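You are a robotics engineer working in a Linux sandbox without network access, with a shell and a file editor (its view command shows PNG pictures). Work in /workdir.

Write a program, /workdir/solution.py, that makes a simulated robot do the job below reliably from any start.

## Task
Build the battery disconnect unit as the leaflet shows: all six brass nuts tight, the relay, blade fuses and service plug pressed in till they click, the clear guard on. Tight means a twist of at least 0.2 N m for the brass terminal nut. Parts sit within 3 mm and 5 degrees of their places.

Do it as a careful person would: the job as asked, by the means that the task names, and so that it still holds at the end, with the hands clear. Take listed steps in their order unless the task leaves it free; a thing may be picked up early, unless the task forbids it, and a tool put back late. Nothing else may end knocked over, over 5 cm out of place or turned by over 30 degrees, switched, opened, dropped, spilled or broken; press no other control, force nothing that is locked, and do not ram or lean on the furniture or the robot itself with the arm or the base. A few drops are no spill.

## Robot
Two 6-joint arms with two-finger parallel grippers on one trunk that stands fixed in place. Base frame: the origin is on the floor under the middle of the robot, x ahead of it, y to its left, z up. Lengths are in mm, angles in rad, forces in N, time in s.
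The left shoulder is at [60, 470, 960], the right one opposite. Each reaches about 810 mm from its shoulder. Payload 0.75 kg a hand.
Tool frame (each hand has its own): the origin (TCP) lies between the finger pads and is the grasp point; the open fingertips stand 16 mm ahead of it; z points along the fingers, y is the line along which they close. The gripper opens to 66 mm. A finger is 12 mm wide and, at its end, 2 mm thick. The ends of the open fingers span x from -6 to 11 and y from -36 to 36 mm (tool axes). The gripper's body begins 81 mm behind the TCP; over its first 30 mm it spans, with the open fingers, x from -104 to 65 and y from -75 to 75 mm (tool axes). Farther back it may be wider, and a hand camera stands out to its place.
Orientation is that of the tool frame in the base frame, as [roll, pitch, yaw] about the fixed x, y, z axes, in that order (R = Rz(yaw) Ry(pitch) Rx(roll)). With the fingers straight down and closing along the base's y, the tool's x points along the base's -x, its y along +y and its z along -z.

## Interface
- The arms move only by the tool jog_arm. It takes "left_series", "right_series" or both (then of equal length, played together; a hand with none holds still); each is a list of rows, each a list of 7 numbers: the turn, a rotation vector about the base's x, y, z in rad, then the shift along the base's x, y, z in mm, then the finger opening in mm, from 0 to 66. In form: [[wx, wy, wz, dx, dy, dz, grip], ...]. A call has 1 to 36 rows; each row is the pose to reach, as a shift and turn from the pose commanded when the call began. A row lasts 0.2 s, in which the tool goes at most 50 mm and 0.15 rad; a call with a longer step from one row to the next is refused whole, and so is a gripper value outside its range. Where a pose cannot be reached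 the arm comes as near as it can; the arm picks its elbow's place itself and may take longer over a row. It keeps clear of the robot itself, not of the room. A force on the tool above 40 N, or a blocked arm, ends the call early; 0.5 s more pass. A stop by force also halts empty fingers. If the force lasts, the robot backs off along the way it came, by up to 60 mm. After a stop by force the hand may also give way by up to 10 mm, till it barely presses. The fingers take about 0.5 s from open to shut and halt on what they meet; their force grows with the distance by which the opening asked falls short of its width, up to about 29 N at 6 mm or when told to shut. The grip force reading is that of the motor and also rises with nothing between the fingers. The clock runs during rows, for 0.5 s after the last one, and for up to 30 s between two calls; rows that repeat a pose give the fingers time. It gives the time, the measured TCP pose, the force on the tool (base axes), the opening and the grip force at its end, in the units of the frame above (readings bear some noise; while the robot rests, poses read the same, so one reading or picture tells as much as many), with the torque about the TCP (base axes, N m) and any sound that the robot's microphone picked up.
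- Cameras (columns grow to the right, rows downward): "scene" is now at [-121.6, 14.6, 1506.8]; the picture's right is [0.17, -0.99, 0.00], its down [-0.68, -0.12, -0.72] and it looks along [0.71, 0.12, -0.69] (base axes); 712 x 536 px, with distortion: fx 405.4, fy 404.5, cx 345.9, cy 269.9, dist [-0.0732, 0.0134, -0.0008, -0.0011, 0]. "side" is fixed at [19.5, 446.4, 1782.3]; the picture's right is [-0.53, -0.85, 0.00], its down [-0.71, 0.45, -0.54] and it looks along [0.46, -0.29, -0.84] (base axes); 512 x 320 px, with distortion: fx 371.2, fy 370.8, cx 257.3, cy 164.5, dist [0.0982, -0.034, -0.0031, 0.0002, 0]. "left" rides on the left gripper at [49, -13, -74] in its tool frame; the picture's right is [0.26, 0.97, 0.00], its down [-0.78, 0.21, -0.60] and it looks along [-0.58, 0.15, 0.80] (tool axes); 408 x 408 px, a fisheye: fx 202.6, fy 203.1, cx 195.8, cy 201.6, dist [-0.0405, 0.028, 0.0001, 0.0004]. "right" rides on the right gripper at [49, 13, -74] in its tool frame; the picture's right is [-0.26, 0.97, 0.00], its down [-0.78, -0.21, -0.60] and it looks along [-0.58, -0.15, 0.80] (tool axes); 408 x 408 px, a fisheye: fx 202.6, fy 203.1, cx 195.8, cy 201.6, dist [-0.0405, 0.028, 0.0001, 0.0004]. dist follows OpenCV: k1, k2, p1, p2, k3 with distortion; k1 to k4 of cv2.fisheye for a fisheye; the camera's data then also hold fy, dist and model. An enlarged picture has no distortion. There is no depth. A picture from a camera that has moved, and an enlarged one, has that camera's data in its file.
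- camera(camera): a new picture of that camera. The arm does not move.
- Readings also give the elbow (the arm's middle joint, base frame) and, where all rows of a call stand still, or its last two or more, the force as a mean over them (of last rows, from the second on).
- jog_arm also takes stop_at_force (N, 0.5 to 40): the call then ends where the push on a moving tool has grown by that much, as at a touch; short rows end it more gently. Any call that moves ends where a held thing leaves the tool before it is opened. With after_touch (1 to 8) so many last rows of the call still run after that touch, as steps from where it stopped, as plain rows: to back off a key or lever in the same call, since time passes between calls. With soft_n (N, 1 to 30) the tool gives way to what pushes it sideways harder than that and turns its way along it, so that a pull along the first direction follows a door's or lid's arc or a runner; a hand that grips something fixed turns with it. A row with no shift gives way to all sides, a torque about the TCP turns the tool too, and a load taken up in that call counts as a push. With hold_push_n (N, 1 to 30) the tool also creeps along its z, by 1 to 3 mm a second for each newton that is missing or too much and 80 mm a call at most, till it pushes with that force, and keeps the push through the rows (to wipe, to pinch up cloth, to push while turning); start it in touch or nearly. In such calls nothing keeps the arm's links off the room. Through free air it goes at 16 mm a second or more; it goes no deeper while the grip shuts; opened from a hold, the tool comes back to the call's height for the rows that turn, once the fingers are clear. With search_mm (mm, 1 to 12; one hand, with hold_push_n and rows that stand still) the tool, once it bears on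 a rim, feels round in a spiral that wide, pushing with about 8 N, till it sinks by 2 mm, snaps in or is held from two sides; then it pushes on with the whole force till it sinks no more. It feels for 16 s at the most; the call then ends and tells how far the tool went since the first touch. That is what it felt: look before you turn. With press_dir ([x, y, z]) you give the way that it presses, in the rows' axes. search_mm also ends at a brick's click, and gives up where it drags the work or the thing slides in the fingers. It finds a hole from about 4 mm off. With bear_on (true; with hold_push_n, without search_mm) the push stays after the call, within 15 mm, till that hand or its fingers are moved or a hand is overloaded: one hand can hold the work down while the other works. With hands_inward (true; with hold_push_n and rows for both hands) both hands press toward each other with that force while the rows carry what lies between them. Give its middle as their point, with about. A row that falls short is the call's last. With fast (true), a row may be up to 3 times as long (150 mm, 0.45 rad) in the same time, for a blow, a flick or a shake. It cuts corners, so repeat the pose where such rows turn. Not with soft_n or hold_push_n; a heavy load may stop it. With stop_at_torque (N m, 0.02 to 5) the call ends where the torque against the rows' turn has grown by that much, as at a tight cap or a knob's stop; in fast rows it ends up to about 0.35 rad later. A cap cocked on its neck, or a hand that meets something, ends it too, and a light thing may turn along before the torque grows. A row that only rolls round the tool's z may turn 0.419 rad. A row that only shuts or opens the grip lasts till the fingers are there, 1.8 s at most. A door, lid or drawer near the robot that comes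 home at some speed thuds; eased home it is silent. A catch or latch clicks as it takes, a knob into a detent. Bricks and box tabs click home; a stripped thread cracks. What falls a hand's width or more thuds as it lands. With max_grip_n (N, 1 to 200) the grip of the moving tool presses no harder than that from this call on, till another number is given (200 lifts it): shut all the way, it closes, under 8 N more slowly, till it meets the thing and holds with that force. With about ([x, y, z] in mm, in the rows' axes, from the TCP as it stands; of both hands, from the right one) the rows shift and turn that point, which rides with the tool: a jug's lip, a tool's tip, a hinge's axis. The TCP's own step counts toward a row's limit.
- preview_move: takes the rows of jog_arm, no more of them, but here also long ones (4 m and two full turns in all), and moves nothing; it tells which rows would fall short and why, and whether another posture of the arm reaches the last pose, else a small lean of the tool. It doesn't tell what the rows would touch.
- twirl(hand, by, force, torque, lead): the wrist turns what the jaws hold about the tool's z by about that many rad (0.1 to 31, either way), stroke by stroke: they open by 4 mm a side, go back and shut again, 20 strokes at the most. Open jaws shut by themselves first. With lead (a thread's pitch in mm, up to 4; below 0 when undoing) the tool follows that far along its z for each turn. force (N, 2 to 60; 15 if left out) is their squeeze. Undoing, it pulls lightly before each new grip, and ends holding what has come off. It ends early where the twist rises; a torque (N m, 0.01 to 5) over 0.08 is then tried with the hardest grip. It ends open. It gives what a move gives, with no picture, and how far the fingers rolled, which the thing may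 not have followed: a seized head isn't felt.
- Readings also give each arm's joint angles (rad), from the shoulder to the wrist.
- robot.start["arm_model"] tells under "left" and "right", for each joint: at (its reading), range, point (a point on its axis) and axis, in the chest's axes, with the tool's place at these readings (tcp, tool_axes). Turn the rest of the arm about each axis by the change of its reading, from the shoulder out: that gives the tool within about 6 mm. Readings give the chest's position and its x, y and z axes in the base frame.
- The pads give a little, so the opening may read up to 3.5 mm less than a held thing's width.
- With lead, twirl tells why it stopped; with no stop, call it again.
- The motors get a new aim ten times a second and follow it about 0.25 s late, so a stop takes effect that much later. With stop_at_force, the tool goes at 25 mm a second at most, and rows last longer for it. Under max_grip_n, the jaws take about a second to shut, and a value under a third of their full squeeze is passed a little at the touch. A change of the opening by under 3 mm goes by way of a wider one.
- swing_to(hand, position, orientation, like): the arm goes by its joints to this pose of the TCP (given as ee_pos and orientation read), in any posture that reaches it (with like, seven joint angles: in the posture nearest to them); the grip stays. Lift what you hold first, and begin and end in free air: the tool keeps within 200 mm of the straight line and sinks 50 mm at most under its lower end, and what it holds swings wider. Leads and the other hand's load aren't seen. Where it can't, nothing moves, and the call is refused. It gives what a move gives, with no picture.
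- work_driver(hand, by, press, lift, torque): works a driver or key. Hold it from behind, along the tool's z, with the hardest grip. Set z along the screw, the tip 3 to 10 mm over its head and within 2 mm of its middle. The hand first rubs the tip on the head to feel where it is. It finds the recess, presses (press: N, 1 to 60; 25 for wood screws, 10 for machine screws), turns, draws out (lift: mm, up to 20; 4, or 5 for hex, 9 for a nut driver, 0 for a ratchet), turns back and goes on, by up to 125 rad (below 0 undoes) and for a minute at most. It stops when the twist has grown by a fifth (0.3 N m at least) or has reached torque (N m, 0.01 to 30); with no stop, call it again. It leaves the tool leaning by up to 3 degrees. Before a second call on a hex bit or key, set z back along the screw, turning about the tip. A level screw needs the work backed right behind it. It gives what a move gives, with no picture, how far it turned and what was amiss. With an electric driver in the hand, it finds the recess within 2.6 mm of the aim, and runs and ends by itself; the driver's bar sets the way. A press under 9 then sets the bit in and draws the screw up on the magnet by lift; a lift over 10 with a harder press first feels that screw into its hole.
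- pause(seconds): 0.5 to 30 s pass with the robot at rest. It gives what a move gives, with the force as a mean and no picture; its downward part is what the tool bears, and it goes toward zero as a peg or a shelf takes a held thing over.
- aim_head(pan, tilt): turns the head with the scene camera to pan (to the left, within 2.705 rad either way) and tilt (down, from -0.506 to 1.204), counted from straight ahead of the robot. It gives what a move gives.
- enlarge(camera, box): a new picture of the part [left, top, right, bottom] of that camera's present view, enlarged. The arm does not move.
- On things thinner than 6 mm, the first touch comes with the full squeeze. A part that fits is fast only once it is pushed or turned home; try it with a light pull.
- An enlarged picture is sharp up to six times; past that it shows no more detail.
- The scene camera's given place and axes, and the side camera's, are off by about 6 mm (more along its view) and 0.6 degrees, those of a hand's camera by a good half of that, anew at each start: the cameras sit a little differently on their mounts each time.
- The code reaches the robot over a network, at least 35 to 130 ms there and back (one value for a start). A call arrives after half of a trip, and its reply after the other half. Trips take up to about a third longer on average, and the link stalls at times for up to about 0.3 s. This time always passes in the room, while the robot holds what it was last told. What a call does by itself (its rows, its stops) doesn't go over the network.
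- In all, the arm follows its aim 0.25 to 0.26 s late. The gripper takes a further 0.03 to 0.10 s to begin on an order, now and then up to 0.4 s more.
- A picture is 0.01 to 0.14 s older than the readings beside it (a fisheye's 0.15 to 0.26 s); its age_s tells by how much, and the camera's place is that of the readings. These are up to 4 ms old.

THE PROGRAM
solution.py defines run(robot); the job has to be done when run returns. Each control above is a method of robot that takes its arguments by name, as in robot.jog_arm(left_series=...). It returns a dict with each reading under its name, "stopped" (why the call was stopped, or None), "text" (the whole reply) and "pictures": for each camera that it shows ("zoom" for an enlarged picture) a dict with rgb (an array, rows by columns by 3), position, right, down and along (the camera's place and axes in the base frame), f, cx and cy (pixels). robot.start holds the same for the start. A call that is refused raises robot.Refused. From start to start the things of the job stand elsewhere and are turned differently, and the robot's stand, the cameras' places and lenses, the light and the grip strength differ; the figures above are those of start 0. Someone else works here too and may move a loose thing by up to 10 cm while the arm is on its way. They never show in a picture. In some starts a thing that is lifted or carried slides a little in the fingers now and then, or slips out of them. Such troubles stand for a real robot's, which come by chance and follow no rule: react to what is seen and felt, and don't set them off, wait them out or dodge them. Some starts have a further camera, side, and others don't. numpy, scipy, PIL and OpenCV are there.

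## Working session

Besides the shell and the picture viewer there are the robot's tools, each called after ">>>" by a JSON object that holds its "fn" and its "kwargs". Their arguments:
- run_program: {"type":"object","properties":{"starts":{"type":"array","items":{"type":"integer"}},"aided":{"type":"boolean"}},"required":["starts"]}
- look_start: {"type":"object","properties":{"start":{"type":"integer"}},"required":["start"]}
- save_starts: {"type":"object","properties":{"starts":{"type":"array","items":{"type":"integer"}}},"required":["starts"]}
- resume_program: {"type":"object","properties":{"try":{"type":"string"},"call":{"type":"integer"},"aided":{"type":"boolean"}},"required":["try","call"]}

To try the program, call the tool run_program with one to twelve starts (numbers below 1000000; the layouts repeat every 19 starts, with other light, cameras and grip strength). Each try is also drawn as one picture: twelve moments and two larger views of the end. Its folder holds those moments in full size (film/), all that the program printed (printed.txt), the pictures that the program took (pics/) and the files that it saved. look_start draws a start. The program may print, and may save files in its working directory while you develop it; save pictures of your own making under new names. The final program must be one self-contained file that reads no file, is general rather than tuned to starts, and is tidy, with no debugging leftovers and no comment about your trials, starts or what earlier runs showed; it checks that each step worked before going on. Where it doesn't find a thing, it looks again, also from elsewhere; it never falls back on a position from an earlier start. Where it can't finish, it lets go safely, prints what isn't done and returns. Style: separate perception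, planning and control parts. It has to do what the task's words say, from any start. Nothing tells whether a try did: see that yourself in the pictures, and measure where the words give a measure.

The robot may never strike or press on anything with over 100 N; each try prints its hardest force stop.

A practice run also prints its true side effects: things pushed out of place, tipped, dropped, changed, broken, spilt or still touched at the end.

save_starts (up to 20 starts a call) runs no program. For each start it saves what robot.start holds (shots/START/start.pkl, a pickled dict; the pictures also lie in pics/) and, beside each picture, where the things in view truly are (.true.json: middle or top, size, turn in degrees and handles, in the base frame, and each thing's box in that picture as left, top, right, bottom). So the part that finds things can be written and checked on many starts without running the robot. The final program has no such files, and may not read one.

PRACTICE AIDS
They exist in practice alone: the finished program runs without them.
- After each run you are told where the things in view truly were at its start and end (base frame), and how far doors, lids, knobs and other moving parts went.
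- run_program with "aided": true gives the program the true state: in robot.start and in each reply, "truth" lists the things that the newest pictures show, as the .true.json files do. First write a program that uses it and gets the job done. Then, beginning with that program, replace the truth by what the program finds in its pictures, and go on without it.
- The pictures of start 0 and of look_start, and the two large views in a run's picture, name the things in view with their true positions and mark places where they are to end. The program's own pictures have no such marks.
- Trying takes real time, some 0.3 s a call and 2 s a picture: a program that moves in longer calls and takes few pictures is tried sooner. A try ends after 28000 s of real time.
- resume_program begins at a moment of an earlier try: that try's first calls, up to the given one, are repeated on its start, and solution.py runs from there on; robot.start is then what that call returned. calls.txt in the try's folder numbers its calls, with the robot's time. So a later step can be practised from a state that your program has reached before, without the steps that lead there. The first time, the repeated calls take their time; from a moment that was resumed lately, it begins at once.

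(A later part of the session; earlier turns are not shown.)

```bash
cd /workdir; cat src/c_fitting.py src/d_models.py
```

```text
from a_geometry import *  # build: drop

# ----------------------------------------------------------------------------
# Perception: fitting shapes to the edges in pictures
# ----------------------------------------------------------------------------

LOG_COLOURS = np.log(np.array(list(COLOURS.values()), float) + 12)
PROFILE = 12    # an edge is sought this many steps to either side
PEAKS = 4       # candidates kept for each edge point


class Picture:
    """A picture with its lens. Its camera rides on a frame, at the pose 'mount' in it."""

    def __init__(self, shot, frame=None, mount=None):
        self.rgb = np.asarray(shot["rgb"])
        self.size = np.array(self.rgb.shape[1::-1])
        self.focal = np.array([shot["f"], shot.get("fy", shot["f"])], float)
        self.centre = np.array([shot["cx"], shot["cy"]], float) - 0.5
        self.model = shot.get("model")
        self.dist = np.asarray(shot.get("dist", np.zeros(5)), float)
        self.frame = frame or Frame(self.stated_pose(shot))
        self.mount = np.eye(4) if mount is None else mount
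        self._blurred = {}

    @staticmethod
    def stated_pose(shot):
        u, _, v = np.linalg.svd(np.array([shot["right"], shot["down"], shot["along"]], float).T)
        return make_pose(u @ v, shot["position"])

    @property
    def pose(self):
        return self.frame.pose @ self.mount

    def project(self, points):
        """Pixels of points in the base frame."""
        p = apply(inverse(self.pose), points)
        if self.model == "fisheye":
            r = np.maximum(np.hypot(p[..., 0], p[..., 1]), 1e-9)
            a = np.arctan2(r, p[..., 2])
            xy = p[..., :2] * (a * np.polyval(np.r_[self.dist[::-1], 1], a * a) / r)[..., None]
        else:
            xy = p[..., :2] / np.maximum(p[..., 2:], 1.0)
            if self.model:
                k1, k2, p1, p2, k3 = self.dist
                x, y = xy[..., 0], xy[..., 1]
                r2 = np.minimum(x * x + y * y, 2.0)
                k = 1 + r2 * (k1 + r2 * (k2 + r2 * k3))
                xy = np.stack([x * k + 2 * p1 * x * y + p2 * (r2 + 2 * x * x), y * k + p1 * (r2 + 2 * y * y) + 2 * p2 * x * y], -1)
        return xy * self.focal + self.centre

    def rays(self, pixels):
        """Directions, in the base frame, of the rays through pixels."""
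        xy = (np.asarray(pixels, float).reshape(-1, 2) - self.centre) / self.focal
        if self.model == "fisheye":
            r = np.maximum(np.linalg.norm(xy, axis=1), 1e-9)
            a = r
            for _ in range(6):
                a = r / np.polyval(np.r_[self.dist[::-1], 1], a * a)
            d = np.c_[xy * (np.sin(a) / r)[:, None], np.cos(a)]
        else:
            if self.model:
                xy = cv2.undistortPoints(xy[:, None], np.eye(3), self.dist)[:, 0]
            d = unit(np.c_[xy, np.ones(len(xy))])
        return d @ self.pose[:3, :3].T

    def on_level(self, pixels, z):
        """Where the rays through pixels meet the height z."""
        d, origin = self.rays(pixels), self.pose[:3, 3]
        return origin + d * ((z - origin[2]) / np.minimum(d[:, 2], -1e-3))[:, None]

    def contains(self, pixels, margin=0.0):
        inside = ((pixels > margin) & (pixels < self.size - 1 - margin)).all(-1)
        if self.model == "fisheye":
            inside &= np.linalg.norm((pixels - self.centre) / self.focal, axis=-1) < 0.95
        return inside

    def sample(self, pixels, step=1):
        """Colours at pixels (rows x columns x 2), smoothed to suit samples that lie step apart."""
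        if step not in self._blurred:
            self._blurred[step] = cv2.GaussianBlur(self.rgb, (0, 0), 0.5 * step) if step > 1 else self.rgb
        return cv2.remap(self._blurred[step], pixels.astype(np.float32), None, cv2.INTER_LINEAR,
                         borderMode=cv2.BORDER_REPLICATE).astype(np.float32)


class Edges:
    """Points on the visible edges of one body in one picture, and the picture's edges near each."""

    def __init__(self, picture, body, scene, step, most=400):
        self.picture, self.body, self.step = picture, body, step
        self._choose(scene, most)
        self.count = len(self.local)
        if self.count:
            self._search()

    def _choose(self, scene, most):
        picture, shape, T = self.picture, self.body.shape, self.body.pose
        eye = picture.pose[:3, 3]
        ends = shape.points[shape.edge_ends]
        sight = unit(apply(inverse(T), eye) - ends.mean(1))
        facing = np.einsum("ekj,ej->ek", shape.edge_normals, sight)
        edge = np.flatnonzero(((facing[:, 0] > 0) != (facing[:, 1] > 0)) | (shape.edge_sharp & (facing.max(1) > 0.05)))
        # Long edges are cut up, so that only what lies in the picture uses up samples.
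        cuts = np.ceil(np.linalg.norm(ends[edge, 1] - ends[edge, 0], axis=1) / 12).astype(int)
        start = (np.arange(cuts.sum()) - np.repeat(np.cumsum(cuts) - cuts, cuts)) / np.repeat(cuts, cuts)
        edge, width = np.repeat(edge, cuts), 1 / np.repeat(cuts, cuts)
        way = ends[edge, 1] - ends[edge, 0]
        a = picture.project(apply(T, ends[edge, 0] + way * start[:, None]))
        b = picture.project(apply(T, ends[edge, 0] + way * (start + width)[:, None]))
        length = np.linalg.norm(b - a, axis=1) * picture.contains((a + b) / 2)
        length *= np.where(width < 0.2, 0.5, 1.0)
        total = np.cumsum(length)
        count = int(min(1.5 * most, total[-1] / (2.5 * self.step))) if len(total) else 0
        self.local = np.zeros((0, 3))
        if count < 1:
            return
        at = (np.arange(count) + 0.5) * total[-1] / count
        k = np.searchsorted(total, at)
        share = start[k] + width[k] * (1 - (total[k] - at) / length[k])
        edge, tangent = edge[k], unit(b[k] - a[k])
        local = ends[edge, 0] + way[k] * share[:, None]
        pixels = picture.project(apply(T, local))
        normal = np.c_[-tangent[:, 1], tangent[:, 0]]
        lifted = apply(T, local + 0.15 * unit(shape.edge_normals[edge].sum(1))) - eye
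        beside = np.vstack([pixels - 1.5 * self.step * normal, pixels + 1.5 * self.step * normal])
        far, material, _ = cast_rays(scene, eye, np.vstack([unit(lifted), picture.rays(beside)]))
        distance = np.linalg.norm(lifted, axis=1)
        sides = material[count:].reshape(2, count)
        keep = (far[:count] > distance - 0.3) & picture.contains(pixels, 4 * self.step)
        keep &= (sides != MATERIAL["black"]).any(0)
        keep &= ~((sides == MATERIAL["finger"]) & (far[count:].reshape(2, count) < distance)).any(0)
        self.edge, self.share, self.local = edge[keep], share[keep], local[keep]
        self.pixels, self.normal, self.sides = pixels[keep], normal[keep], sides[:, keep]
        self.noise = np.hypot(0.35 * self.step, 0.12 * picture.focal[0] / distance[keep])

    def _search(self):
        reach = PROFILE + 3
        line = self.pixels[:, None] + np.arange(-reach, reach + 1)[None, :, None] * self.step * self.normal[:, None]
        along = (self.normal[:, ::-1] * (1, -1) * self.step)[:, None]
        colour = sum(self.picture.sample(line + k * along, self.step) for k in (-1, 0, 1)) / 3
        slope = np.linalg.norm(colour[:, 2:] - colour[:, :-2], axis=2)
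        before, here, after = slope[:, 1:-3], slope[:, 2:-2], slope[:, 3:-1]
        logs = np.log(colour + 12)
        change = (logs[:, 4:-2] + logs[:, 5:-1] - logs[:, 2:-4] - logs[:, 1:-5]) / 2
        seen_light = change.mean(2)
        seen_hue = change - seen_light[..., None]
        wanted = LOG_COLOURS[self.sides[1]] - LOG_COLOURS[self.sides[0]]
        light = wanted.mean(1)
        hue = wanted - light[:, None]
        light = np.sign(light) * np.clip(np.abs(light) - 0.45, 0, 0.6)
        size = np.hypot(light, np.linalg.norm(hue, axis=1))
        known = (size > 0.2) & (self.sides != MATERIAL["hole"]).all(0)
        signed = (seen_light * light[:, None] + np.einsum("npk,nk->np", seen_hue, hue)) / np.maximum(size, 1e-6)[:, None]
        strength = np.maximum(np.where(known[:, None], signed, np.linalg.norm(change, axis=2) * 0.6) - 0.03, 0)
        self.worth = np.where(known, 1.0, 0.5)
        score = strength / (strength + 0.15) * here / (here + 6) * ((here > before) & (here >= after))
        score *= self.picture.contains(line[:, 3:-3], 2)
        best = np.argsort(-score, axis=1)[:, :PEAKS]
        fine = 0.5 * (after - before) / np.maximum(2 * here - before - after, 1e-6)
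        self.offsets = (best - PROFILE + np.clip(np.take_along_axis(fine, best, 1), -0.5, 0.5)) * self.step
        self.scores = np.take_along_axis(score, best, 1)

    def moved(self):
        """How far each point has gone along its normal since it was chosen, in pixels."""
        return ((self.picture.project(apply(self.body.pose, self.local)) - self.pixels) * self.normal).sum(1)

    def gradients(self):
        """The points in the base frame, and the pixels that each goes along its normal for each mm."""
        points = apply(self.body.pose, self.local)
        pixels = self.picture.project(points[None] + 0.1 * np.vstack([np.zeros(3), np.eye(3)])[:, None])
        return points, (((pixels[1:] - pixels[0]) * self.normal).sum(2) / 0.1).T

    def match(self, moved, width):
        """For each point, the miss to its likeliest candidate, and how well that one fits (0 to 1)."""
        miss = self.offsets - moved[:, None]
        fit = self.scores * np.exp(-0.5 * (miss / (width * self.noise[:, None])) ** 2)
        best = fit.argmax(1)[:, None]
        return np.take_along_axis(miss, best, 1)[:, 0], np.take_along_axis(fit, best, 1)[:, 0]

    def support(self):
        """The worth of the points that lie on an edge of the picture, and the worth of all of them."""
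        if not self.count:
            return 0.0, 0.0
        return float(self.match(self.moved(), 2.0)[1] @ self.worth), float(self.worth.sum())


class Fit:
    """Moves the free frames (bodies, cameras) till the bodies' edges lie on those of the pictures."""

    SHARE = 0.25    # neighbouring edge points err alike, so each counts as a part of a measurement

    def __init__(self, pairs, free, scene, most=400):
        """pairs: (picture, body); scene: the bodies that may hide edges, or a function that gives them for a picture."""
        self.pairs, self.free, self.most = pairs, free, most
        self.scene = scene if callable(scene) else lambda picture: scene
        self.edges = []
        self.prior = np.zeros((6 * len(free),) * 2)
        for k, frame in enumerate(free):
            self.prior[6 * k:6 * k + 6, 6 * k:6 * k + 6] = frame.weight

    def run(self, steps=(2, 1), search=False):
        for k, step in enumerate(steps):
            self.edges = [e for e in (Edges(p, b, self.scene(p), step, self.most) for p, b in self.pairs) if e.count]
            if not self.edges:
                break
            searched = search and k == 0
            if searched:
                self._search()
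            self._descend((5, 3, 2) if searched else (12, 8, 5, 3, 2) if k == 0 else (6, 4, 2.5, 2))
        return self

    def quality(self, body=None, picture=None):
        """The share of edge points that were found, and how many there are."""
        chosen = [e.support() for e in self.edges if body in (None, e.body) and picture in (None, e.picture)]
        found, total = np.sum(chosen, 0) if chosen else (0, 0)
        return found / max(total, 1e-6), total

    def _jacobian(self, edges):
        points, g = edges.gradients()
        J = np.zeros((edges.count, len(self.prior)))
        for k, frame in enumerate(self.free):
            sign = (frame is edges.body) - (frame is edges.picture.frame)
            if sign:
                J[:, 6 * k:6 * k + 6] = sign * np.c_[g, np.cross(points - frame.pose[:3, 3], g)]
        return J

    def _strain(self):
        return np.concatenate([difference(f.belief, f.pose) for f in self.free])

    def _move(self, step):
        for k, frame in enumerate(self.free):
            frame.pose = nudge(frame.pose, step[6 * k:6 * k + 6])

    def _search(self, tries=500):
        """Draws poses from the belief, and narrows down on those under which most edges are found."""
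        random = np.random.default_rng(0)
        J = np.vstack([self._jacobian(e) / e.step for e in self.edges])
        offsets = np.vstack([e.offsets / e.step for e in self.edges])
        scores = np.vstack([e.scores * e.worth[:, None] for e in self.edges])
        some = np.linspace(0, len(J) - 1, min(len(J), 250)).astype(int)
        J, offsets, scores = J[some], offsets[some], scores[some]
        grid = np.arange(-2 * PROFILE - 4, 2 * PROFILE + 5) / 2
        root = np.linalg.cholesky(np.linalg.inv(self.prior))
        strain, parents = self._strain(), np.zeros((1, len(root)))
        for spread, width in ((1.0, 2.0), (0.5, 1.5), (0.25, 1.0), (0.12, 0.8)):
            table = (scores[:, None] * np.exp(-0.5 * ((offsets[:, None] - grid[None, :, None]) / width) ** 2)).max(2)
            steps = parents[random.integers(len(parents), size=tries)] + spread * random.standard_normal((tries, len(root))) @ root.T
            steps = np.vstack([parents, steps])
            cell = np.clip(np.rint(2 * (steps @ J.T - grid[0])).astype(int), 0, len(grid) - 1)
            merit = table[np.arange(len(J)), cell].mean(1) - 0.003 * (((steps - strain) @ self.prior) * (steps - strain)).sum(1)
            parents = steps[np.argsort(-merit)[:12]]
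        self._move(parents[0])

    def _descend(self, widths):
        jacobians = [self._jacobian(e) for e in self.edges]
        moved = [e.moved() for e in self.edges]
        strain, step = self._strain(), np.zeros(len(self.prior))
        for width in np.repeat(widths, 2):
            H, b = self.prior.copy(), self.prior @ (strain - step)
            for edges, J, start in zip(self.edges, jacobians, moved):
                miss, fit = edges.match(start + J @ step, width)
                w = self.SHARE * edges.worth * fit / (edges.noise * max(1, width / 3)) ** 2
                H += (J * w[:, None]).T @ J
                b += J.T @ (w * miss)
            step += np.linalg.solve(H, b)
        self._move(step)
        covariance = np.linalg.inv(H)
        for k, frame in enumerate(self.free):
            frame.covariance = covariance[6 * k:6 * k + 6, 6 * k:6 * k + 6]
from a_geometry import *  # build: drop

# ----------------------------------------------------------------------------
# The things of the job, as the leaflet shows them
# ----------------------------------------------------------------------------
# The chassis' frame: x to the right, y to the back, z up from the bench.

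FLOOR = 16.0                        # the top of the chassis' plate
POST_X, POST_Y = (-95.0, 0.0, 95.0), (0.0, 72.0)
POST_TOP, STUD_TOP = (62.2, 59.2, 59.2), (75.2, 75.2, 72.2)
BAR = 3.0                           # the thickness of a terminal bar
SOCKET_Y = -75.0
FUSE_X = {"yellow": 14.0, "green": 40.0, "blue": 66.0}
MAT = 8.0                           # the thickness of a kit's mat


def chassis_pieces():
    pieces = [box(span(0, 256.5), span(0, 209.5), (-3.8, 11), "steel"), box(span(0, 267.6), span(0, 217.6), (11, FLOOR), "black", 1.5)]
    pieces += [box(span(0, 267.6), y, (13, 25.8), "black", 1.5) for y in ((-37, -32), (103.8, 108.8))]
    pieces += [box(span(x, 5), (-37, 108.8), (13, 25.8), "black", 1.5) for x in (-131.3, 131.3)]
    for y, colour in zip(POST_Y, ("white", "red")):
        for x, top, stud in zip(POST_X, POST_TOP, STUD_TOP):
            pieces += [drum(x, y, (FLOOR, 25.9), 24.3, colour), drum(x, y, (25.9, 31.3), 24.3, colour, 19.5),
                       drum(x, y, (31.3, top - 13.7), 19.5, colour), drum(x, y, (top - 13.7, top - 7.2), 19.5, colour, 24.3),
                       drum(x, y, (top - 7.2, top), 24.3, colour), disc(x, y, top, 17.7, "brass"),
                       drum(x, y, (top, stud), 6.8, "steel", sides=16)]
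    pieces += [box(span(x, 15.4), span(36, 13.4), (FLOOR, 41.6), "slate") for x in (-112.1, 112.1)]
    pieces += [box(span(-26, 29.5), span(SOCKET_Y, 29.5), (FLOOR, 31.5), "slate"), patch(span(-26, 7.2), span(SOCKET_Y, 19.1), 31.5, "hole")]
    for colour, x in FUSE_X.items():
        pieces += [box(span(x, 13.7), span(SOCKET_Y, 32.5), (FLOOR, 31.5), "slate"), patch(span(x, 4.1), span(SOCKET_Y, 23.2), 31.5, "hole"),
                   patch(span(x, 14), span(-99, 10), FLOOR, colour)]
    pieces += [box(span(108, 27.9), span(SOCKET_Y, 51.9), (FLOOR, 35.5), "orange"), patch(span(108, 11), span(SOCKET_Y, 37), 35.5, "hole")]
    return pieces + [drum(x, SOCKET_Y, (FLOOR, 26.4), 2.6, "steel", sides=8) for x in (-122.1, -62.1)]


def left_tray_pieces():
    holders = [box(span(x, 23.4), span(y, 9.6), (MAT, 23.2), "black") for x in (-80, 80) for y in (-26.3, -12.7)]
    return [box(span(0, 278.5), span(0, 329.5), (-3, MAT), "mat", 2.0)] + holders


def right_tray_pieces():
    pieces = [box(span(0, 279), span(0, 330.3), (-3, MAT), "mat", 2.6)]
    for x in (-104, -32, 32, 104):
        pieces += [box(span(x, 7.6), span(40.7, 29.4), (MAT, 22.3), "black")]
        pieces += [box(span(x, 7.6), span(y, 4.6), (22.3, 25.3), "black") for y in (28.3, 53.1)]
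    pieces += [box(span(0, 33.8), span(-34.7, 33.8), (MAT, 21.6), "black"), box(span(80, 29.7), span(-34.7, 55.7), (MAT, 26.7), "black")]
    return pieces + [box(span(x, 17.8), span(-109.7, 35.7), (MAT, 21.6), "black") for x in (-70, 0, 70)]


def drilled_bar(length, width, z, material, pitch=95.0, bore=9.5):
    holes = [disc(x, 0, level, bore, "hole", facing) for x in span(0, pitch) for level, facing in zip(z, (-1, 1))]
    return [box(span(0, length), span(0, width), z, material)] + holes


def contactor_pieces():
    return [drum(0, 0, (0, 36.2), 41.3, "black"), drum(0, 0, (36.2, 50), 41.5, "cream")] + drilled_bar(118.7, 19.5, (44, 47), "copper")


def sensor_pieces():
    pieces = [box(span(0, 39.4), span(0, 29.8), span(0, 22), "blue", 2.0), patch(span(0, 16.1), span(0, 10.4), 11, "black")]
    return pieces + drilled_bar(118.7, 19.7, span(-3.8, BAR), "copper")


def main_fuse_pieces():
    rings = (((-25.8, -17.3), 26.1, "steel"), ((-17.3, -5.4), 25.6, "white"), ((-5.4, 5.4), 25.8, "red"),
             ((5.4, 17.3), 25.6, "white"), ((17.3, 25.8), 26.1, "steel"))
    return [drum(0, 0, *r).moved(rot_y(math.pi / 2)) for r in rings] + drilled_bar(118.6, 19.7, span(0, BAR), "steel")


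def nut_pieces():
    return [drum(0, 0, (5, 16), 27.7, "brass", sides=12), drum(0, 0, (0, 5), 17, "steel"), disc(0, 0, 16, 8.6, "hole"), disc(0, 0, 0, 8.6, "hole", -1)]


def resistor_pieces():
    return [box(span(0, 47.8), span(0, 13.7), (2, 17.4), "brass")] + drilled_bar(72, 17.9, (0, 2), "brass", 60.0, 5.8)


def blades(thickness, inner, outer, length, material):
    return [box(span(0, thickness), y, (0, length), material) for y in ((-outer, -inner), (inner, outer))]


def relay_pieces():
    pieces = [box(span(0, 27.7), span(0, 27.7), (10.8, 37), "white", 2.2), patch(span(0, 18), span(0, 18), 37, "black")]
    return pieces + blades(6, 1.5, 8.7, 10.8, "steel")


def blade_fuse_pieces(colour):
    pieces = [box(span(0, 8), span(0, 28), (12, 30), colour), box(span(0, 9), span(0, 29), (30, 34), colour)]
    return pieces + blades(3, 2.5, 11, 12, "steel")


def plug_pieces():
    pieces = [box(span(0, 24), span(0, 52), (16, 36), "orange", 2.5), box(span(0, 14), span(0, 44), (33, 56), "orange", 2.5)]
    slots = [Piece([(x, y, z) for y, z in ((-13, 41), (13, 41), (13, 48), (-13, 48))], "black", face=(np.sign(x), 0, 0)) for x in span(0, 14)]
    return pieces + slots + blades(9, 3, 18, 16, "copper")


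def barrier_pieces():
    return [box(span(0, 223.7), span(0, 3), (0, 64), "cream")]


def guard_pieces():
    pieces = [box(span(0, 74), span(0, 14), (72, 94), "orange", 2.5)]
    for z in ((0, 2.5), (71.5, 74)):
        pieces += [box(span(0, 257), span(y, 2.5), z, "orange") for y in span(0, 134)]
        pieces += [box(span(x, 2.5), span(0, 136.5), z, "orange") for x in span(0, 254.5)]
    return pieces


def finger_pieces(opening, grow=0.0):
    """The two fingers in the tool frame. Their inner faces meet at the tips and part toward the hand."""
    sections = ((16, -2.5, 8.5, 0, 1.5), (-40, -23, 23, 6.3, 27), (-53, -27, 31, 7.8, 28), (-60, -25, 31, 8, 28), (-74, -18, 23, 8, 28))
    pieces = []
    for side in (-1, 1):
        for pair in zip(sections, sections[1:]):
            corners = [(x, side * (opening / 2 + y), z + grow * (z > 0)) for z, x0, x1, y0, y1 in pair
                       for x in (x0 - grow, x1 + grow) for y in (y0 - grow, y1 + grow)]
            pieces.append(Piece(corners, "finger", edges=False))
    return pieces


def palm_pieces(side):
    """The rest of the hand: the rail, the wrist, the big camera on its bracket and, last, the small camera."""
    boxes = (((-34, 34), (-76, 76), (-98, -76)), ((-32, 32), (-30, 30), (-215, -98)), ((-104, -30), (-23, 23), (-130, -81)),
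             ((32, 66), span(13 if side == "right" else -13, 26), (-98, -66)))
    return [box(*bounds, "finger", edges=False) for bounds in boxes]


def forearm_pieces():
    return [box((-35, 35), (-45, 45), (-320, 30), "finger", edges=False)]


def upper_arm_pieces():
    return [box((-35, 35), (-45, 45), (0, 320), "finger", edges=False), box((0, 95), (-45, 45), (265, 335), "finger", edges=False)]


HALF_TURN = rot_z(math.pi)
X_AXIS, Y_AXIS = np.eye(3)[:2]


class Kind:
    """A kind of thing.

    marks: the materials by which it is sought, each with the radius in which it shows.
    turns: the rotations that leave it as it is.  level: it only ever stands upright.
    """

    def __init__(self, name, pieces, marks=(), count=1, turns=(HALF_TURN,), level=False):
        self.name, self.shape, self.marks, self.count, self.level = name, Shape(pieces), marks, count, level
        self.turns = np.array([np.eye(3), *turns])


CHASSIS = Kind("chassis", chassis_pieces(), (("orange", 12), ("red", 90)), turns=(), level=True)
TRAYS = (Kind("left mat", left_tray_pieces()), Kind("right mat", right_tray_pieces()))
CONTACTOR = Kind("contactor", contactor_pieces(), (("cream", 10), ("copper", 30), ("black", 25)), count=2)
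SENSOR = Kind("current sensor", sensor_pieces(), (("blue", 10), ("copper", 30)))
MAIN_FUSE = Kind("main fuse", main_fuse_pieces(), (("red", 6), ("white", 12)), turns=(HALF_TURN, rot_x(math.pi), rot_y(math.pi)))
NUT = Kind("nut", nut_pieces(), (("brass", 7),), count=6, turns=[rot_z(k * 30 * DEG) for k in range(1, 12)])
BARRIER = Kind("barrier plate", barrier_pieces(), (("cream", 22),), level=True)
RELAY = Kind("relay", relay_pieces(), (("white", 10), ("black", 14)))
RESISTOR = Kind("resistor", resistor_pieces(), (("brass", 10),))
BLADE_FUSES = [Kind(colour + " blade fuse", blade_fuse_pieces(colour), ((colour, 7),)) for colour in FUSE_X]
GUARD = Kind("guard", guard_pieces(), (("orange", 12), ("yellow", 70)), level=True)
PLUG = Kind("service plug", plug_pieces(), (("orange", 12),))
PARTS = [CONTACTOR, SENSOR, MAIN_FUSE, NUT, BARRIER, RELAY, RESISTOR, *BLADE_FUSES, GUARD, PLUG]


class Thing(Body):
    def __init__(self, kind, pose):
        super().__init__(kind.shape, pose)
        self.kind = kind
```

```bash
cd /workdir; cat src/e_search.py src/f_world.py
```

```text
from c_fitting import *  # build: drop
from d_models import *  # build: drop
from scipy import ndimage  # build: import

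# ----------------------------------------------------------------------------
# Perception: seeking things by their colours
# ----------------------------------------------------------------------------

# Colours as they compare with the bench's: lightness (log), hue (degrees from orange toward green) and saturation.
TINTS = {
    "bench": ((-0.7, 0.15), None, (0, 0.04)), "mat": ((-1.1, -0.3), None, (0, 0.06)),
    "black": ((-3.0, -1.0), None, (0, 0.2)), "slate": ((-1.6, -0.4), None, (0, 0.25)),
    "steel": ((-1.0, 0.5), (170, 270), (0.03, 0.16)), "white": ((-0.9, 0.6), (-15, 15), (0.08, 0.18)),
    "cream": ((-0.7, 0.6), (0, 16), (0.16, 0.3)), "brass": ((-1.5, 0.5), (12, 18), (0.55, 2.0)),
    "yellow": ((-1.1, 0.4), (18, 25), (0.9, 2.4)), "copper": ((-1.3, 0.1), (-6, 0), (0.65, 1.15)),
    "orange": ((-1.3, 0.2), (-2, 7), (1.15, 2.6)), "red": ((-1.8, -0.1), (-34, -22), (0.8, 2.0)),
    "green": ((-1.4, 0.2), (95, 120), (0.4, 1.2)), "blue": ((-1.5, 0.2), (175, 195), (0.5, 1.5)),
}


def outside(values, bounds):
    return np.maximum(0, np.maximum(bounds[0] - values, values - bounds[1]))


class Colouring:
    """How much each place of a picture looks like each material, on a grid with about a millimetre between its cells."""

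    def __init__(self, picture, bench_z):
        self.picture = picture
        distance = (picture.pose[2, 3] - bench_z) / max(-picture.pose[2, 2], 0.5)
        self.stride = max(1, round(picture.focal[0] / distance))
        self.cell = self.stride * distance / picture.focal[0]
        u, v = np.meshgrid(*(np.arange(0, n, self.stride) for n in picture.size))
        self.pixels = np.stack([u, v], -1).astype(float)
        colours = picture.sample(self.pixels, max(2, self.stride))
        self.valid = (colours.sum(-1) > 0) & picture.contains(self.pixels, 1)
        self.logs = np.log(colours + 12)
        self.rays = picture.rays(self.pixels)
        self.ground = picture.on_level(self.pixels, bench_z).reshape(*u.shape, 3)
        self.claimed = np.zeros(u.shape, bool)
        self.light = self.hue = self.saturation = None
        self._likeness = {}

    def balance(self, bench):
        """Takes the colours relative to the bench's, given as logs."""
        r, g, b = np.moveaxis(self.logs - bench.astype(np.float32), -1, 0)
        self.light = (r + g + b) / 3
        self.hue, self.saturation = np.degrees(np.arctan2(g - (r + b) / 2, r - b)), np.hypot(r - b, g - (r + b) / 2)
        self._likeness = {}

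    def like(self, name):
        if name not in self._likeness:
            light, hue, saturation = TINTS[name]
            miss = (outside(self.light, light) / 0.15) ** 2 + (outside(self.saturation, saturation) / (0.02 + 0.1 * self.saturation)) ** 2
            if hue:
                turn = outside(np.abs((self.hue - np.mean(hue) + 180) % 360 - 180), (0, np.ptp(hue) / 2))
                miss += (np.radians(turn) * self.saturation / (0.025 + 0.025 * self.saturation)) ** 2
            self._likeness[name] = np.exp(-0.5 * miss) * self.valid
        return self._likeness[name]

    def evidence(self, material, window):
        """From -1 to 1: how much the cells speak for this material rather than for the bench or a mat."""
        name = list(COLOURS)[material]
        plain = np.maximum(self.like("bench")[window], self.like("mat")[window])
        if name not in TINTS:
            return np.zeros_like(plain)
        like = self.like(name)[window]
        weight = 0.5 if name in ("black", "steel", "slate") else 1.0
        value = weight * (like - plain * (1 - 0.5 * like) - 0.35 * (1 - like) * (1 - plain))
        return np.where(self.claimed[window] | ~self.valid[window], np.float32(-0.1), value)

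    def covered(self, body):
        return np.isfinite(body.cast(self.picture.pose[:3, 3], self.rays)[0]).reshape(self.claimed.shape)

    def claim(self, body):
        """Sets aside the cells that a known thing accounts for."""
        far, piece = body.cast(self.picture.pose[:3, 3], self.rays)
        material = np.where(np.isfinite(far), body.shape.material[piece], -1).reshape(self.claimed.shape)
        for m in np.unique(material[material >= 0]):
            name = list(COLOURS)[m]
            if name in TINTS and name != "mat":
                near = cv2.dilate((material == m).astype(np.uint8), np.ones((5, 5))) > 0
                self.claimed |= near & ((self.like(name) > 0.1) | (self.saturation < 0.3) & (material == m))

    def seeds(self, kind, region, most):
        """The pixels round which the kind's marks show best."""
        score = region.astype(np.float32)
        for name, radius in kind.marks:
            blur, mask = radius / self.cell, self.like(name) * ~self.claimed
            coarse = cv2.resize(mask, None, fx=1 / 3, fy=1 / 3, interpolation=cv2.INTER_AREA)
            share = cv2.resize(cv2.GaussianBlur(coarse, (0, 0), blur / 3), mask.shape[::-1])
            score *= share * (share > 0.12) if name == kind.marks[0][0] else np.minimum(1, share * radius / 1.5)
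        peaks = np.argwhere((score == ndimage.maximum_filter(score, int(2 * kind.marks[0][1] / self.cell) | 1)) & (score > 0.04))
        return [self.pixels[v, u] for v, u in peaks[np.argsort(-score[tuple(peaks.T)])][:most]]


class Looks:
    """How a kind looks from all round: for each direction, points on what shows of it, their materials and the area it covers."""

    POINTS = 150
    _known = {}

    def __init__(self, kind):
        self.shape, n = kind.shape, 140
        height, turn = 1 - (2 * np.arange(n) + 1) / n, np.arange(n) * 2.39996
        self.directions = np.c_[np.sqrt(1 - height ** 2) * np.cos(turn), np.sqrt(1 - height ** 2) * np.sin(turn), height]
        self.points, self.materials = np.zeros((n, self.POINTS, 3), np.float32), np.zeros((n, self.POINTS), int)
        self.areas, self.anchors = np.zeros(n), np.zeros((n, 3))
        self.anchor_material = MATERIAL[kind.marks[0][0]]

    @classmethod
    def of(cls, kind):
        if kind not in cls._known:
            cls._known[kind] = cls(kind)
        return cls._known[kind]

    def nearest(self, directions):
        index = (directions @ self.directions.T).argmax(1)
        for k in np.unique(index[self.areas[index] == 0]):
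            self._draw(k)
        return index

    def _draw(self, k):
        shape, direction = self.shape, self.directions[k]
        across = rotation_between(UP, direction)[:, :2] @ rot_z(0.4)[:2, :2]
        grid, cell = np.linspace(-shape.radius, shape.radius, int(np.clip(shape.radius, 36, 130)), retstep=True)
        eye = shape.middle + 1200 * direction
        rays = unit(shape.middle + np.stack(np.meshgrid(grid, grid), -1).reshape(-1, 2) @ across.T - eye)
        far, piece = shape.cast(eye, rays)
        hit = np.flatnonzero(np.isfinite(far))
        points, materials = eye + rays[hit] * far[hit, None], shape.material[piece[hit]]
        anchor = materials == self.anchor_material
        some = np.linspace(0, len(hit) - 1, self.POINTS).astype(int)
        self.points[k], self.materials[k], self.areas[k] = points[some], materials[some], len(hit) * cell ** 2
        self.anchors[k] = points[anchor].mean(0) if anchor.any() else shape.middle


class Search:
    """The poses of one kind that best account for the colours round a seed."""

    def __init__(self, colouring, kind, seed, floor_z):
        self.colouring, self.kind, self.looks, self.floor_z = colouring, kind, Looks.of(kind), floor_z
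        self.eye, self.ray = colouring.picture.pose[:3, 3], colouring.picture.rays(seed)[0]
        self.random = np.random.default_rng(0)
        reach = int((2 if kind is CHASSIS else 1.3) * kind.shape.radius / colouring.cell) + 15
        self.corner = np.maximum(0, (seed / colouring.stride).astype(int) - reach)
        window = tuple(slice(c, c + 2 * reach + 1) for c in self.corner[::-1])
        materials = np.unique(kind.shape.material)
        self.layer = np.searchsorted(materials, np.arange(len(COLOURS)))
        self.evidence = [colouring.evidence(m, window) for m in materials]
        self.maps = None

    def _blur(self, mm):
        maps = [cv2.GaussianBlur(e, (0, 0), max(0.5, mm / self.colouring.cell)) for e in self.evidence]
        self.maps = np.pad(maps, ((0, 0), (1, 1), (1, 1)), constant_values=-0.2)

    def _judge(self, R, aims):
        """For rotations, with the anchor on the rays aims: the positions, the mean evidence and the area."""
        index = self.looks.nearest(-np.einsum("nij,ni->nj", R, aims))
        anchors = np.einsum("nij,nj->ni", R, self.looks.anchors[index])
        height = self.floor_z - (R[:, 2] @ self.kind.shape.hull.T).min(1) + anchors[:, 2]
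        positions = self.eye + aims * ((height - self.eye[2]) / np.minimum(aims[:, 2], -0.1))[:, None] - anchors
        pixels = self.colouring.picture.project(self.looks.points[index] @ R.transpose(0, 2, 1) + positions[:, None])
        cells = np.clip(np.rint(pixels / self.colouring.stride - self.corner + 1).astype(int), 0, np.array(self.maps.shape[:0:-1]) - 1)
        return positions, self.maps[self.layer[self.looks.materials[index]], cells[..., 1], cells[..., 0]].mean(1), self.looks.areas[index]

    def _distinct(self, R, worth, count, angle):
        chosen, open_ = [], np.argsort(-worth)
        while len(open_) and len(chosen) < count:
            chosen.append(open_[0])
            alike = np.einsum("nij,sij->ns", R[open_], R[open_[0]] @ self.kind.turns).max(1)
            open_ = open_[alike < 1 + 2 * math.cos(angle)]
        return np.array(chosen)

    def _worth(self, R, aims):
        positions, mean, area = self._judge(R, aims)
        steady = np.exp(-(1 - np.abs(R[:, 2]).max(1)) / 0.01)
        return positions, mean, area * (mean + 0.02 * steady)

    def run(self, count=4):
        """A few distinct poses, each with its mean evidence, the best first."""
        yaws = np.array([rot_z(a) for a in np.arange(0, 360, 4 if self.kind.level else 12) * DEG])
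        R = yaws
        if not self.kind.level:
            sides = [rot_x(k * math.pi / 2) for k in range(4)] + [rot_y(k * math.pi / 2) for k in (-1, 1)]
            R = np.vstack([yaws @ side for side in sides] + [Rotation.random(400, random_state=0).as_matrix()])
        aims = np.tile(self.ray, (len(R), 1))
        distance = (self.floor_z - self.eye[2]) / min(self.ray[2], -0.1)
        free = np.array([0, 0, 0.3]) if self.kind.level else np.ones(3)
        rounds = ((16, 0.2, 0.18 * self.kind.shape.radius, 3.0), (12, 0.15, 3.0, 2.0), (10, 0.1, 1.5, 1.2), (8, 0.06, 1.0, 0.8), (6, 0.04, 0.6, 0.6))
        self._blur(3.0)
        positions, mean, worth = self._worth(R, aims)
        for kept, turn, slide, blur in rounds:
            best = np.repeat(self._distinct(R, worth, kept, 0.4), 28)
            size = self.random.random((len(best), 1)) * 1.3 * (np.arange(len(best)) % 28 > 0)[:, None]
            R = Rotation.from_rotvec(turn * free * size * self.random.standard_normal((len(best), 3))).as_matrix() @ R[best]
            aims = unit(aims[best] + slide / distance * size * self.random.standard_normal((len(best), 3)))
            self._blur(blur)
            positions, mean, worth = self._worth(R, aims)
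            if kept == 12 and mean.max() < 0.15:
                return []
        best = self._distinct(R, worth, count, 0.4)
        return [(make_pose(R[k], positions[k]), mean[k]) for k in best if worth[k] > 0.6 * worth[best[0]] > 0]

    def mean_evidence(self, T):
        index = self.looks.nearest(unit(apply(inverse(T), self.eye))[None])[0]
        cells = self.colouring.picture.project(apply(T, self.looks.points[index])) / self.colouring.stride - self.corner + 1
        cells = np.clip(np.rint(cells).astype(int), 0, np.array(self.maps.shape[:0:-1]) - 1)
        return float(self.maps[self.layer[self.looks.materials[index]], cells[:, 1], cells[:, 0]].mean()), self.looks.areas[index]
from e_search import *  # build: drop

# ----------------------------------------------------------------------------
# Perception: what stands where on the bench
# ----------------------------------------------------------------------------
# The bench's frame lies midway between the two mats: x to the right, y to the back.

USUAL_BENCH_Z = 740.0
TRAY_X = (-305.0, 305.0)
BENCH_X, BENCH_Y = (-610.0, 600.0), (-214.0, 350.0)
LEAFLET = Shape([box((-214, 214), (166, 330), (0, 330), "white", edges=False)])
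TUB = Shape([box((595, 900), (60, 400), (0, 130), "white", edges=False)])


def stitched(tiles, wide):
    """One picture out of enlarged parts of the picture wide, each brought to its brightness."""
    f = float(np.median([t["f"] for t in tiles]))
    corners = np.array([(np.array([(0, 0), t["rgb"].shape[1::-1]]) - (t["cx"], t["cy"])) * f / t["f"] for t in tiles])
    low, size = corners[:, 0].min(0), (corners[:, 1].max(0) - corners[:, 0].min(0)).astype(int)
    rgb, whole = np.zeros((size[1], size[0], 3), np.uint8), Picture(wide)
    for tile in tiles:
        part = Picture(tile)
        grid = np.stack(np.meshgrid(*(np.linspace(10, n - 10, 30) for n in part.size)), -1)
        there = whole.project(part.pose[:3, 3] + 1000 * part.rays(grid)).reshape(grid.shape)
        gain = np.median((whole.sample(there) + 1) / (part.sample(grid, 4) + 1), (0, 1))
        scale = f / tile["f"]
        warp = np.c_[np.eye(2) * scale, -low - 0.5 - part.centre * scale]
        cv2.warpAffine(np.clip(part.rgb * gain, 1, 255).astype(np.uint8), warp, tuple(size), dst=rgb,
                       flags=cv2.INTER_CUBIC, borderMode=cv2.BORDER_TRANSPARENT)
    return dict(tiles[0], rgb=rgb, f=f, fy=f * tiles[0].get("fy", tiles[0]["f"]) / tiles[0]["f"], cx=-low[0], cy=-low[1])


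class World:
    """The bench and the things on it."""

    def __init__(self):
        self.bench_z = USUAL_BENCH_Z
        self.bench = None
        self.chassis = None
        self.trays, self.furniture, self.things = [], [], []

    def bodies(self, without=()):
        return [b for b in [self.chassis, *self.trays, *self.things] if b is not None and b not in without]

    def of_kind(self, kind):
        return [thing for thing in self.things if thing.kind is kind]

    def ground(self, points):
        """The height of the bench, a mat or the chassis' plate under each point."""
        z = np.full(points.shape[:-1], self.bench_z)
        for body, height in [(tray, MAT) for tray in self.trays] + [(self.chassis, FLOOR)] * (self.chassis is not None):
            local = apply(inverse(body.pose), points)[..., :2]
            z[(np.abs(local) < body.shape.bounds[1, :2]).all(-1)] = self.bench_z + height
        return z

    def on_bench(self, points, margin=0.0):
        x, y = np.moveaxis(apply(inverse(self.bench), points)[..., :2], -1, 0)
        return (x > BENCH_X[0] + margin) & (x < BENCH_X[1] - margin) & (y > BENCH_Y[0] + margin) & (y < BENCH_Y[1] - margin)

    def lowered(self, shape, T, ray):
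        """The pose slid along ray till the shape rests on the ground."""
        points = apply(T, shape.points)
        return shift(*ray * (points[:, 2] - self.ground(points)).min() / max(-ray[2], 0.2)) @ T

    def lay_out(self, picture):
        """Finds the chassis and the mats in the head's picture, and corrects the camera's pose so that they lie level."""
        colouring = Colouring(picture, self.bench_z)
        x, y = colouring.ground[..., 0], colouring.ground[..., 1]
        logs = colouring.logs[(x > 380) & (x < 650) & (np.abs(y) < 560) & colouring.valid]
        light = logs.mean(1)
        colouring.balance(np.median(logs[(light > np.percentile(light, 78)) & (light < np.percentile(light, 92))], 0))
        self.bench = self._find_mats(colouring)
        self.trays = [Thing(kind, self.bench @ shift(x)) for kind, x in zip(TRAYS, TRAY_X)]
        found = self.candidates(colouring, CHASSIS)
        if not found:
            return None
        self.chassis = found[0][1].expect((3, 3, 25), (1.0 * DEG, 1.0 * DEG, 2 * DEG))
        Fit([(picture, self.chassis)], [self.chassis], [self.chassis], 1500).run((4, 2, 1), search=True)
        seen = self.chassis.pose
        level = make_pose(rot_z(yaw_of(seen)), seen[:3, 3])
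        picture.frame.pose = level @ inverse(seen) @ picture.frame.pose
        self.chassis.pose, self.bench_z = level, level[2, 3]
        colouring = self.coloured(picture, None, colouring)
        self.bench = self._find_mats(colouring)
        for tray, x in zip(self.trays, TRAY_X):
            tray.pose = self.bench @ shift(x)
            Fit([(picture, tray)], [tray.expect((5, 5, 0.5), (1e-3, 1e-3, 1.5 * DEG))], self.bodies(), 800).run((6, 3, 2), search=True)
        bodies = [body.expect((2, 2, 0.02), (1e-5, 1e-5, DEG), make_pose(rot_z(yaw_of(body.pose)), [*body.pose[:2, 3], self.bench_z]))
                  for body in self.bodies()]
        Fit([(picture, body) for body in bodies], [picture.frame.expect(2, 0.2 * DEG)] + bodies, bodies, 2000).run((2, 1))
        left, right = (tray.pose[:3, 3] for tray in self.trays)
        self.bench = make_pose(rot_z(math.atan2(*(right - left)[1::-1])), (left + right) / 2)
        self.furniture = [Body(shape, self.bench) for shape in (LEAFLET, TUB)]
        return self.chassis

    def _find_mats(self, colouring):
        """The bench's frame: where two dark rectangles lie in light surroundings."""
        cell, best = 4.0, (-np.inf, None)
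        u, v = np.meshgrid(np.arange(-470, 471, cell), np.arange(-190, 191, cell))
        beyond = np.maximum(np.abs(np.abs(u) - TRAY_X[1]) - 140, np.abs(v) - 165)
        kernel = (((beyond < 0) & (beyond > -20)) * 1.0 - ((beyond > 0) & (beyond < 20))).astype(np.float32)
        dark = np.clip(-colouring.light / 0.4, 0, 1) * 2 - 1
        dark = (dark * colouring.valid * (colouring.saturation < 0.12)).astype(np.float32)
        x, y = np.meshgrid(np.arange(-720, 721, cell), np.arange(-400, 401, cell))
        for yaw in np.arange(-110, -69, 2) * DEG:
            T = make_pose(rot_z(yaw), (530, 0, self.bench_z))
            cells = colouring.picture.project(apply(T, np.stack([x, y, np.full_like(x, MAT)], -1))) / colouring.stride
            match = cv2.matchTemplate(cv2.remap(dark, cells.astype(np.float32), None, cv2.INTER_LINEAR), kernel, cv2.TM_CCORR)
            row, column = np.unravel_index(match.argmax(), match.shape)
            if match.max() > best[0]:
                best = match.max(), T @ shift(x[row, column] - u[0, 0], y[row, column] - v[0, 0])
        return best[1]

    def coloured(self, picture, others, earlier=None):
        """The picture's colouring, balanced where the bench or a mat should show, with what others account for set aside."""
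        colouring = Colouring(picture, self.bench_z)
        some = np.s_[::5, ::5]
        ground, logs = colouring.ground[some].reshape(-1, 3), colouring.logs[some].reshape(-1, 3)
        eye = picture.pose[:3, 3]
        _, material, index = cast_rays(self.bodies() + self.furniture + (others or []), eye, unit(ground - eye))
        mat = material == MATERIAL["mat"]
        plain = (mat | (index < 0) & self.on_bench(ground, 10)) & colouring.valid[some].ravel()
        logs = (logs + 0.5 * mat[:, None])[plain] if plain.sum() > 20 else logs
        colouring.balance(np.median(logs, 0) + np.percentile(logs.mean(1), 60) - np.median(logs.mean(1)))
        for body in others or []:
            colouring.claim(body)
        return colouring

    def candidates(self, colouring, kind, others=(), region=None):
        """Likely things of a kind in the picture, as (merit, thing), the best first."""
        picture, found = colouring.picture, []
        eye = picture.pose[:3, 3]
        lifted = eye + (colouring.ground - eye) * (1 - (kind.shape.bounds[1, 2] / 2 + MAT) / (eye[2] - self.bench_z))
        x, y = np.moveaxis(apply(inverse(self.bench), lifted)[..., :2], -1, 0)
        allowed = self.on_bench(lifted, -15) & ((np.abs(x) > 214) | (y < 200 + 40 * kind.level))
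        for seed in colouring.seeds(kind, allowed if region is None else allowed & region, 2 * kind.count + 8):
            floor_z = self.bench_z if kind is CHASSIS else float(self.ground(picture.on_level(seed, self.bench_z + 15))[0])
            search, tried = Search(colouring, kind, seed, floor_z), []
            for T, mean in search.run(2 if kind.level or kind is NUT else 5):
                thing = Thing(kind, T)
                quality = self.settle_on(picture, thing, list(others)) if mean > 0.2 or kind is CHASSIS else 0
                mean, area = search.mean_evidence(thing.pose)
                tried.append((quality * max(mean, 0) * area ** 0.5, quality, mean, thing))
            if tried:
                _, quality, mean, thing = max(tried, key=lambda t: t[0])
                thing.debug = quality, mean  # build: drop
                found.append((quality * max(mean, 0), thing))
        return sorted(found, key=lambda f: -f[0])

    def settle_on(self, picture, thing, others):
        """Fits a thing that was found by its colours to the picture's edges. Gives the fit's quality."""
        eye, kind = picture.pose[:3, 3], thing.kind
        step = max(1, round(picture.focal[0] / norm(thing.middle() - eye) * 0.9))
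        tilt = 2 * DEG if kind.level else 10 * DEG
        fit = None
        for search, steps in ((True, (2 * step, step) if kind.level else (step,)), (False, (step, 1))):
            ray = unit(thing.middle() - eye)
            if kind is not CHASSIS:
                thing.pose = self.lowered(kind.shape, thing.pose, ray)
            thing.expect((4, 4, 10 if kind is CHASSIS else 3), (tilt, tilt, 3 * DEG if kind.level else tilt))
            fit = Fit([(picture, thing)], [thing], others + [thing], 250).run(steps, search)
        return fit.quality()[0]

    def find(self, picture, kinds, others=()):
        """Seeks the things of these kinds that are missing, and adds those that it finds."""
        known = self.bodies() + list(others)
        colouring = self.coloured(picture, known)
        for least in (0.3, 0.2, 0.12):
            missing = [kind for kind in kinds if len(self.of_kind(kind)) < kind.count]
            found = [c for kind in missing for c in self.candidates(colouring, kind, known) if c[0] > least]
            for merit, thing in sorted(found, key=lambda c: -c[0] * c[1].shape.radius ** 0.5):
                covered = colouring.covered(thing)
                if len(self.of_kind(thing.kind)) < thing.kind.count and colouring.claimed[covered].mean() < 0.4:
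                    self.things.append(thing)
                    known.append(thing)
                    colouring.claim(thing)
                    thing.round = least  # build: drop
```

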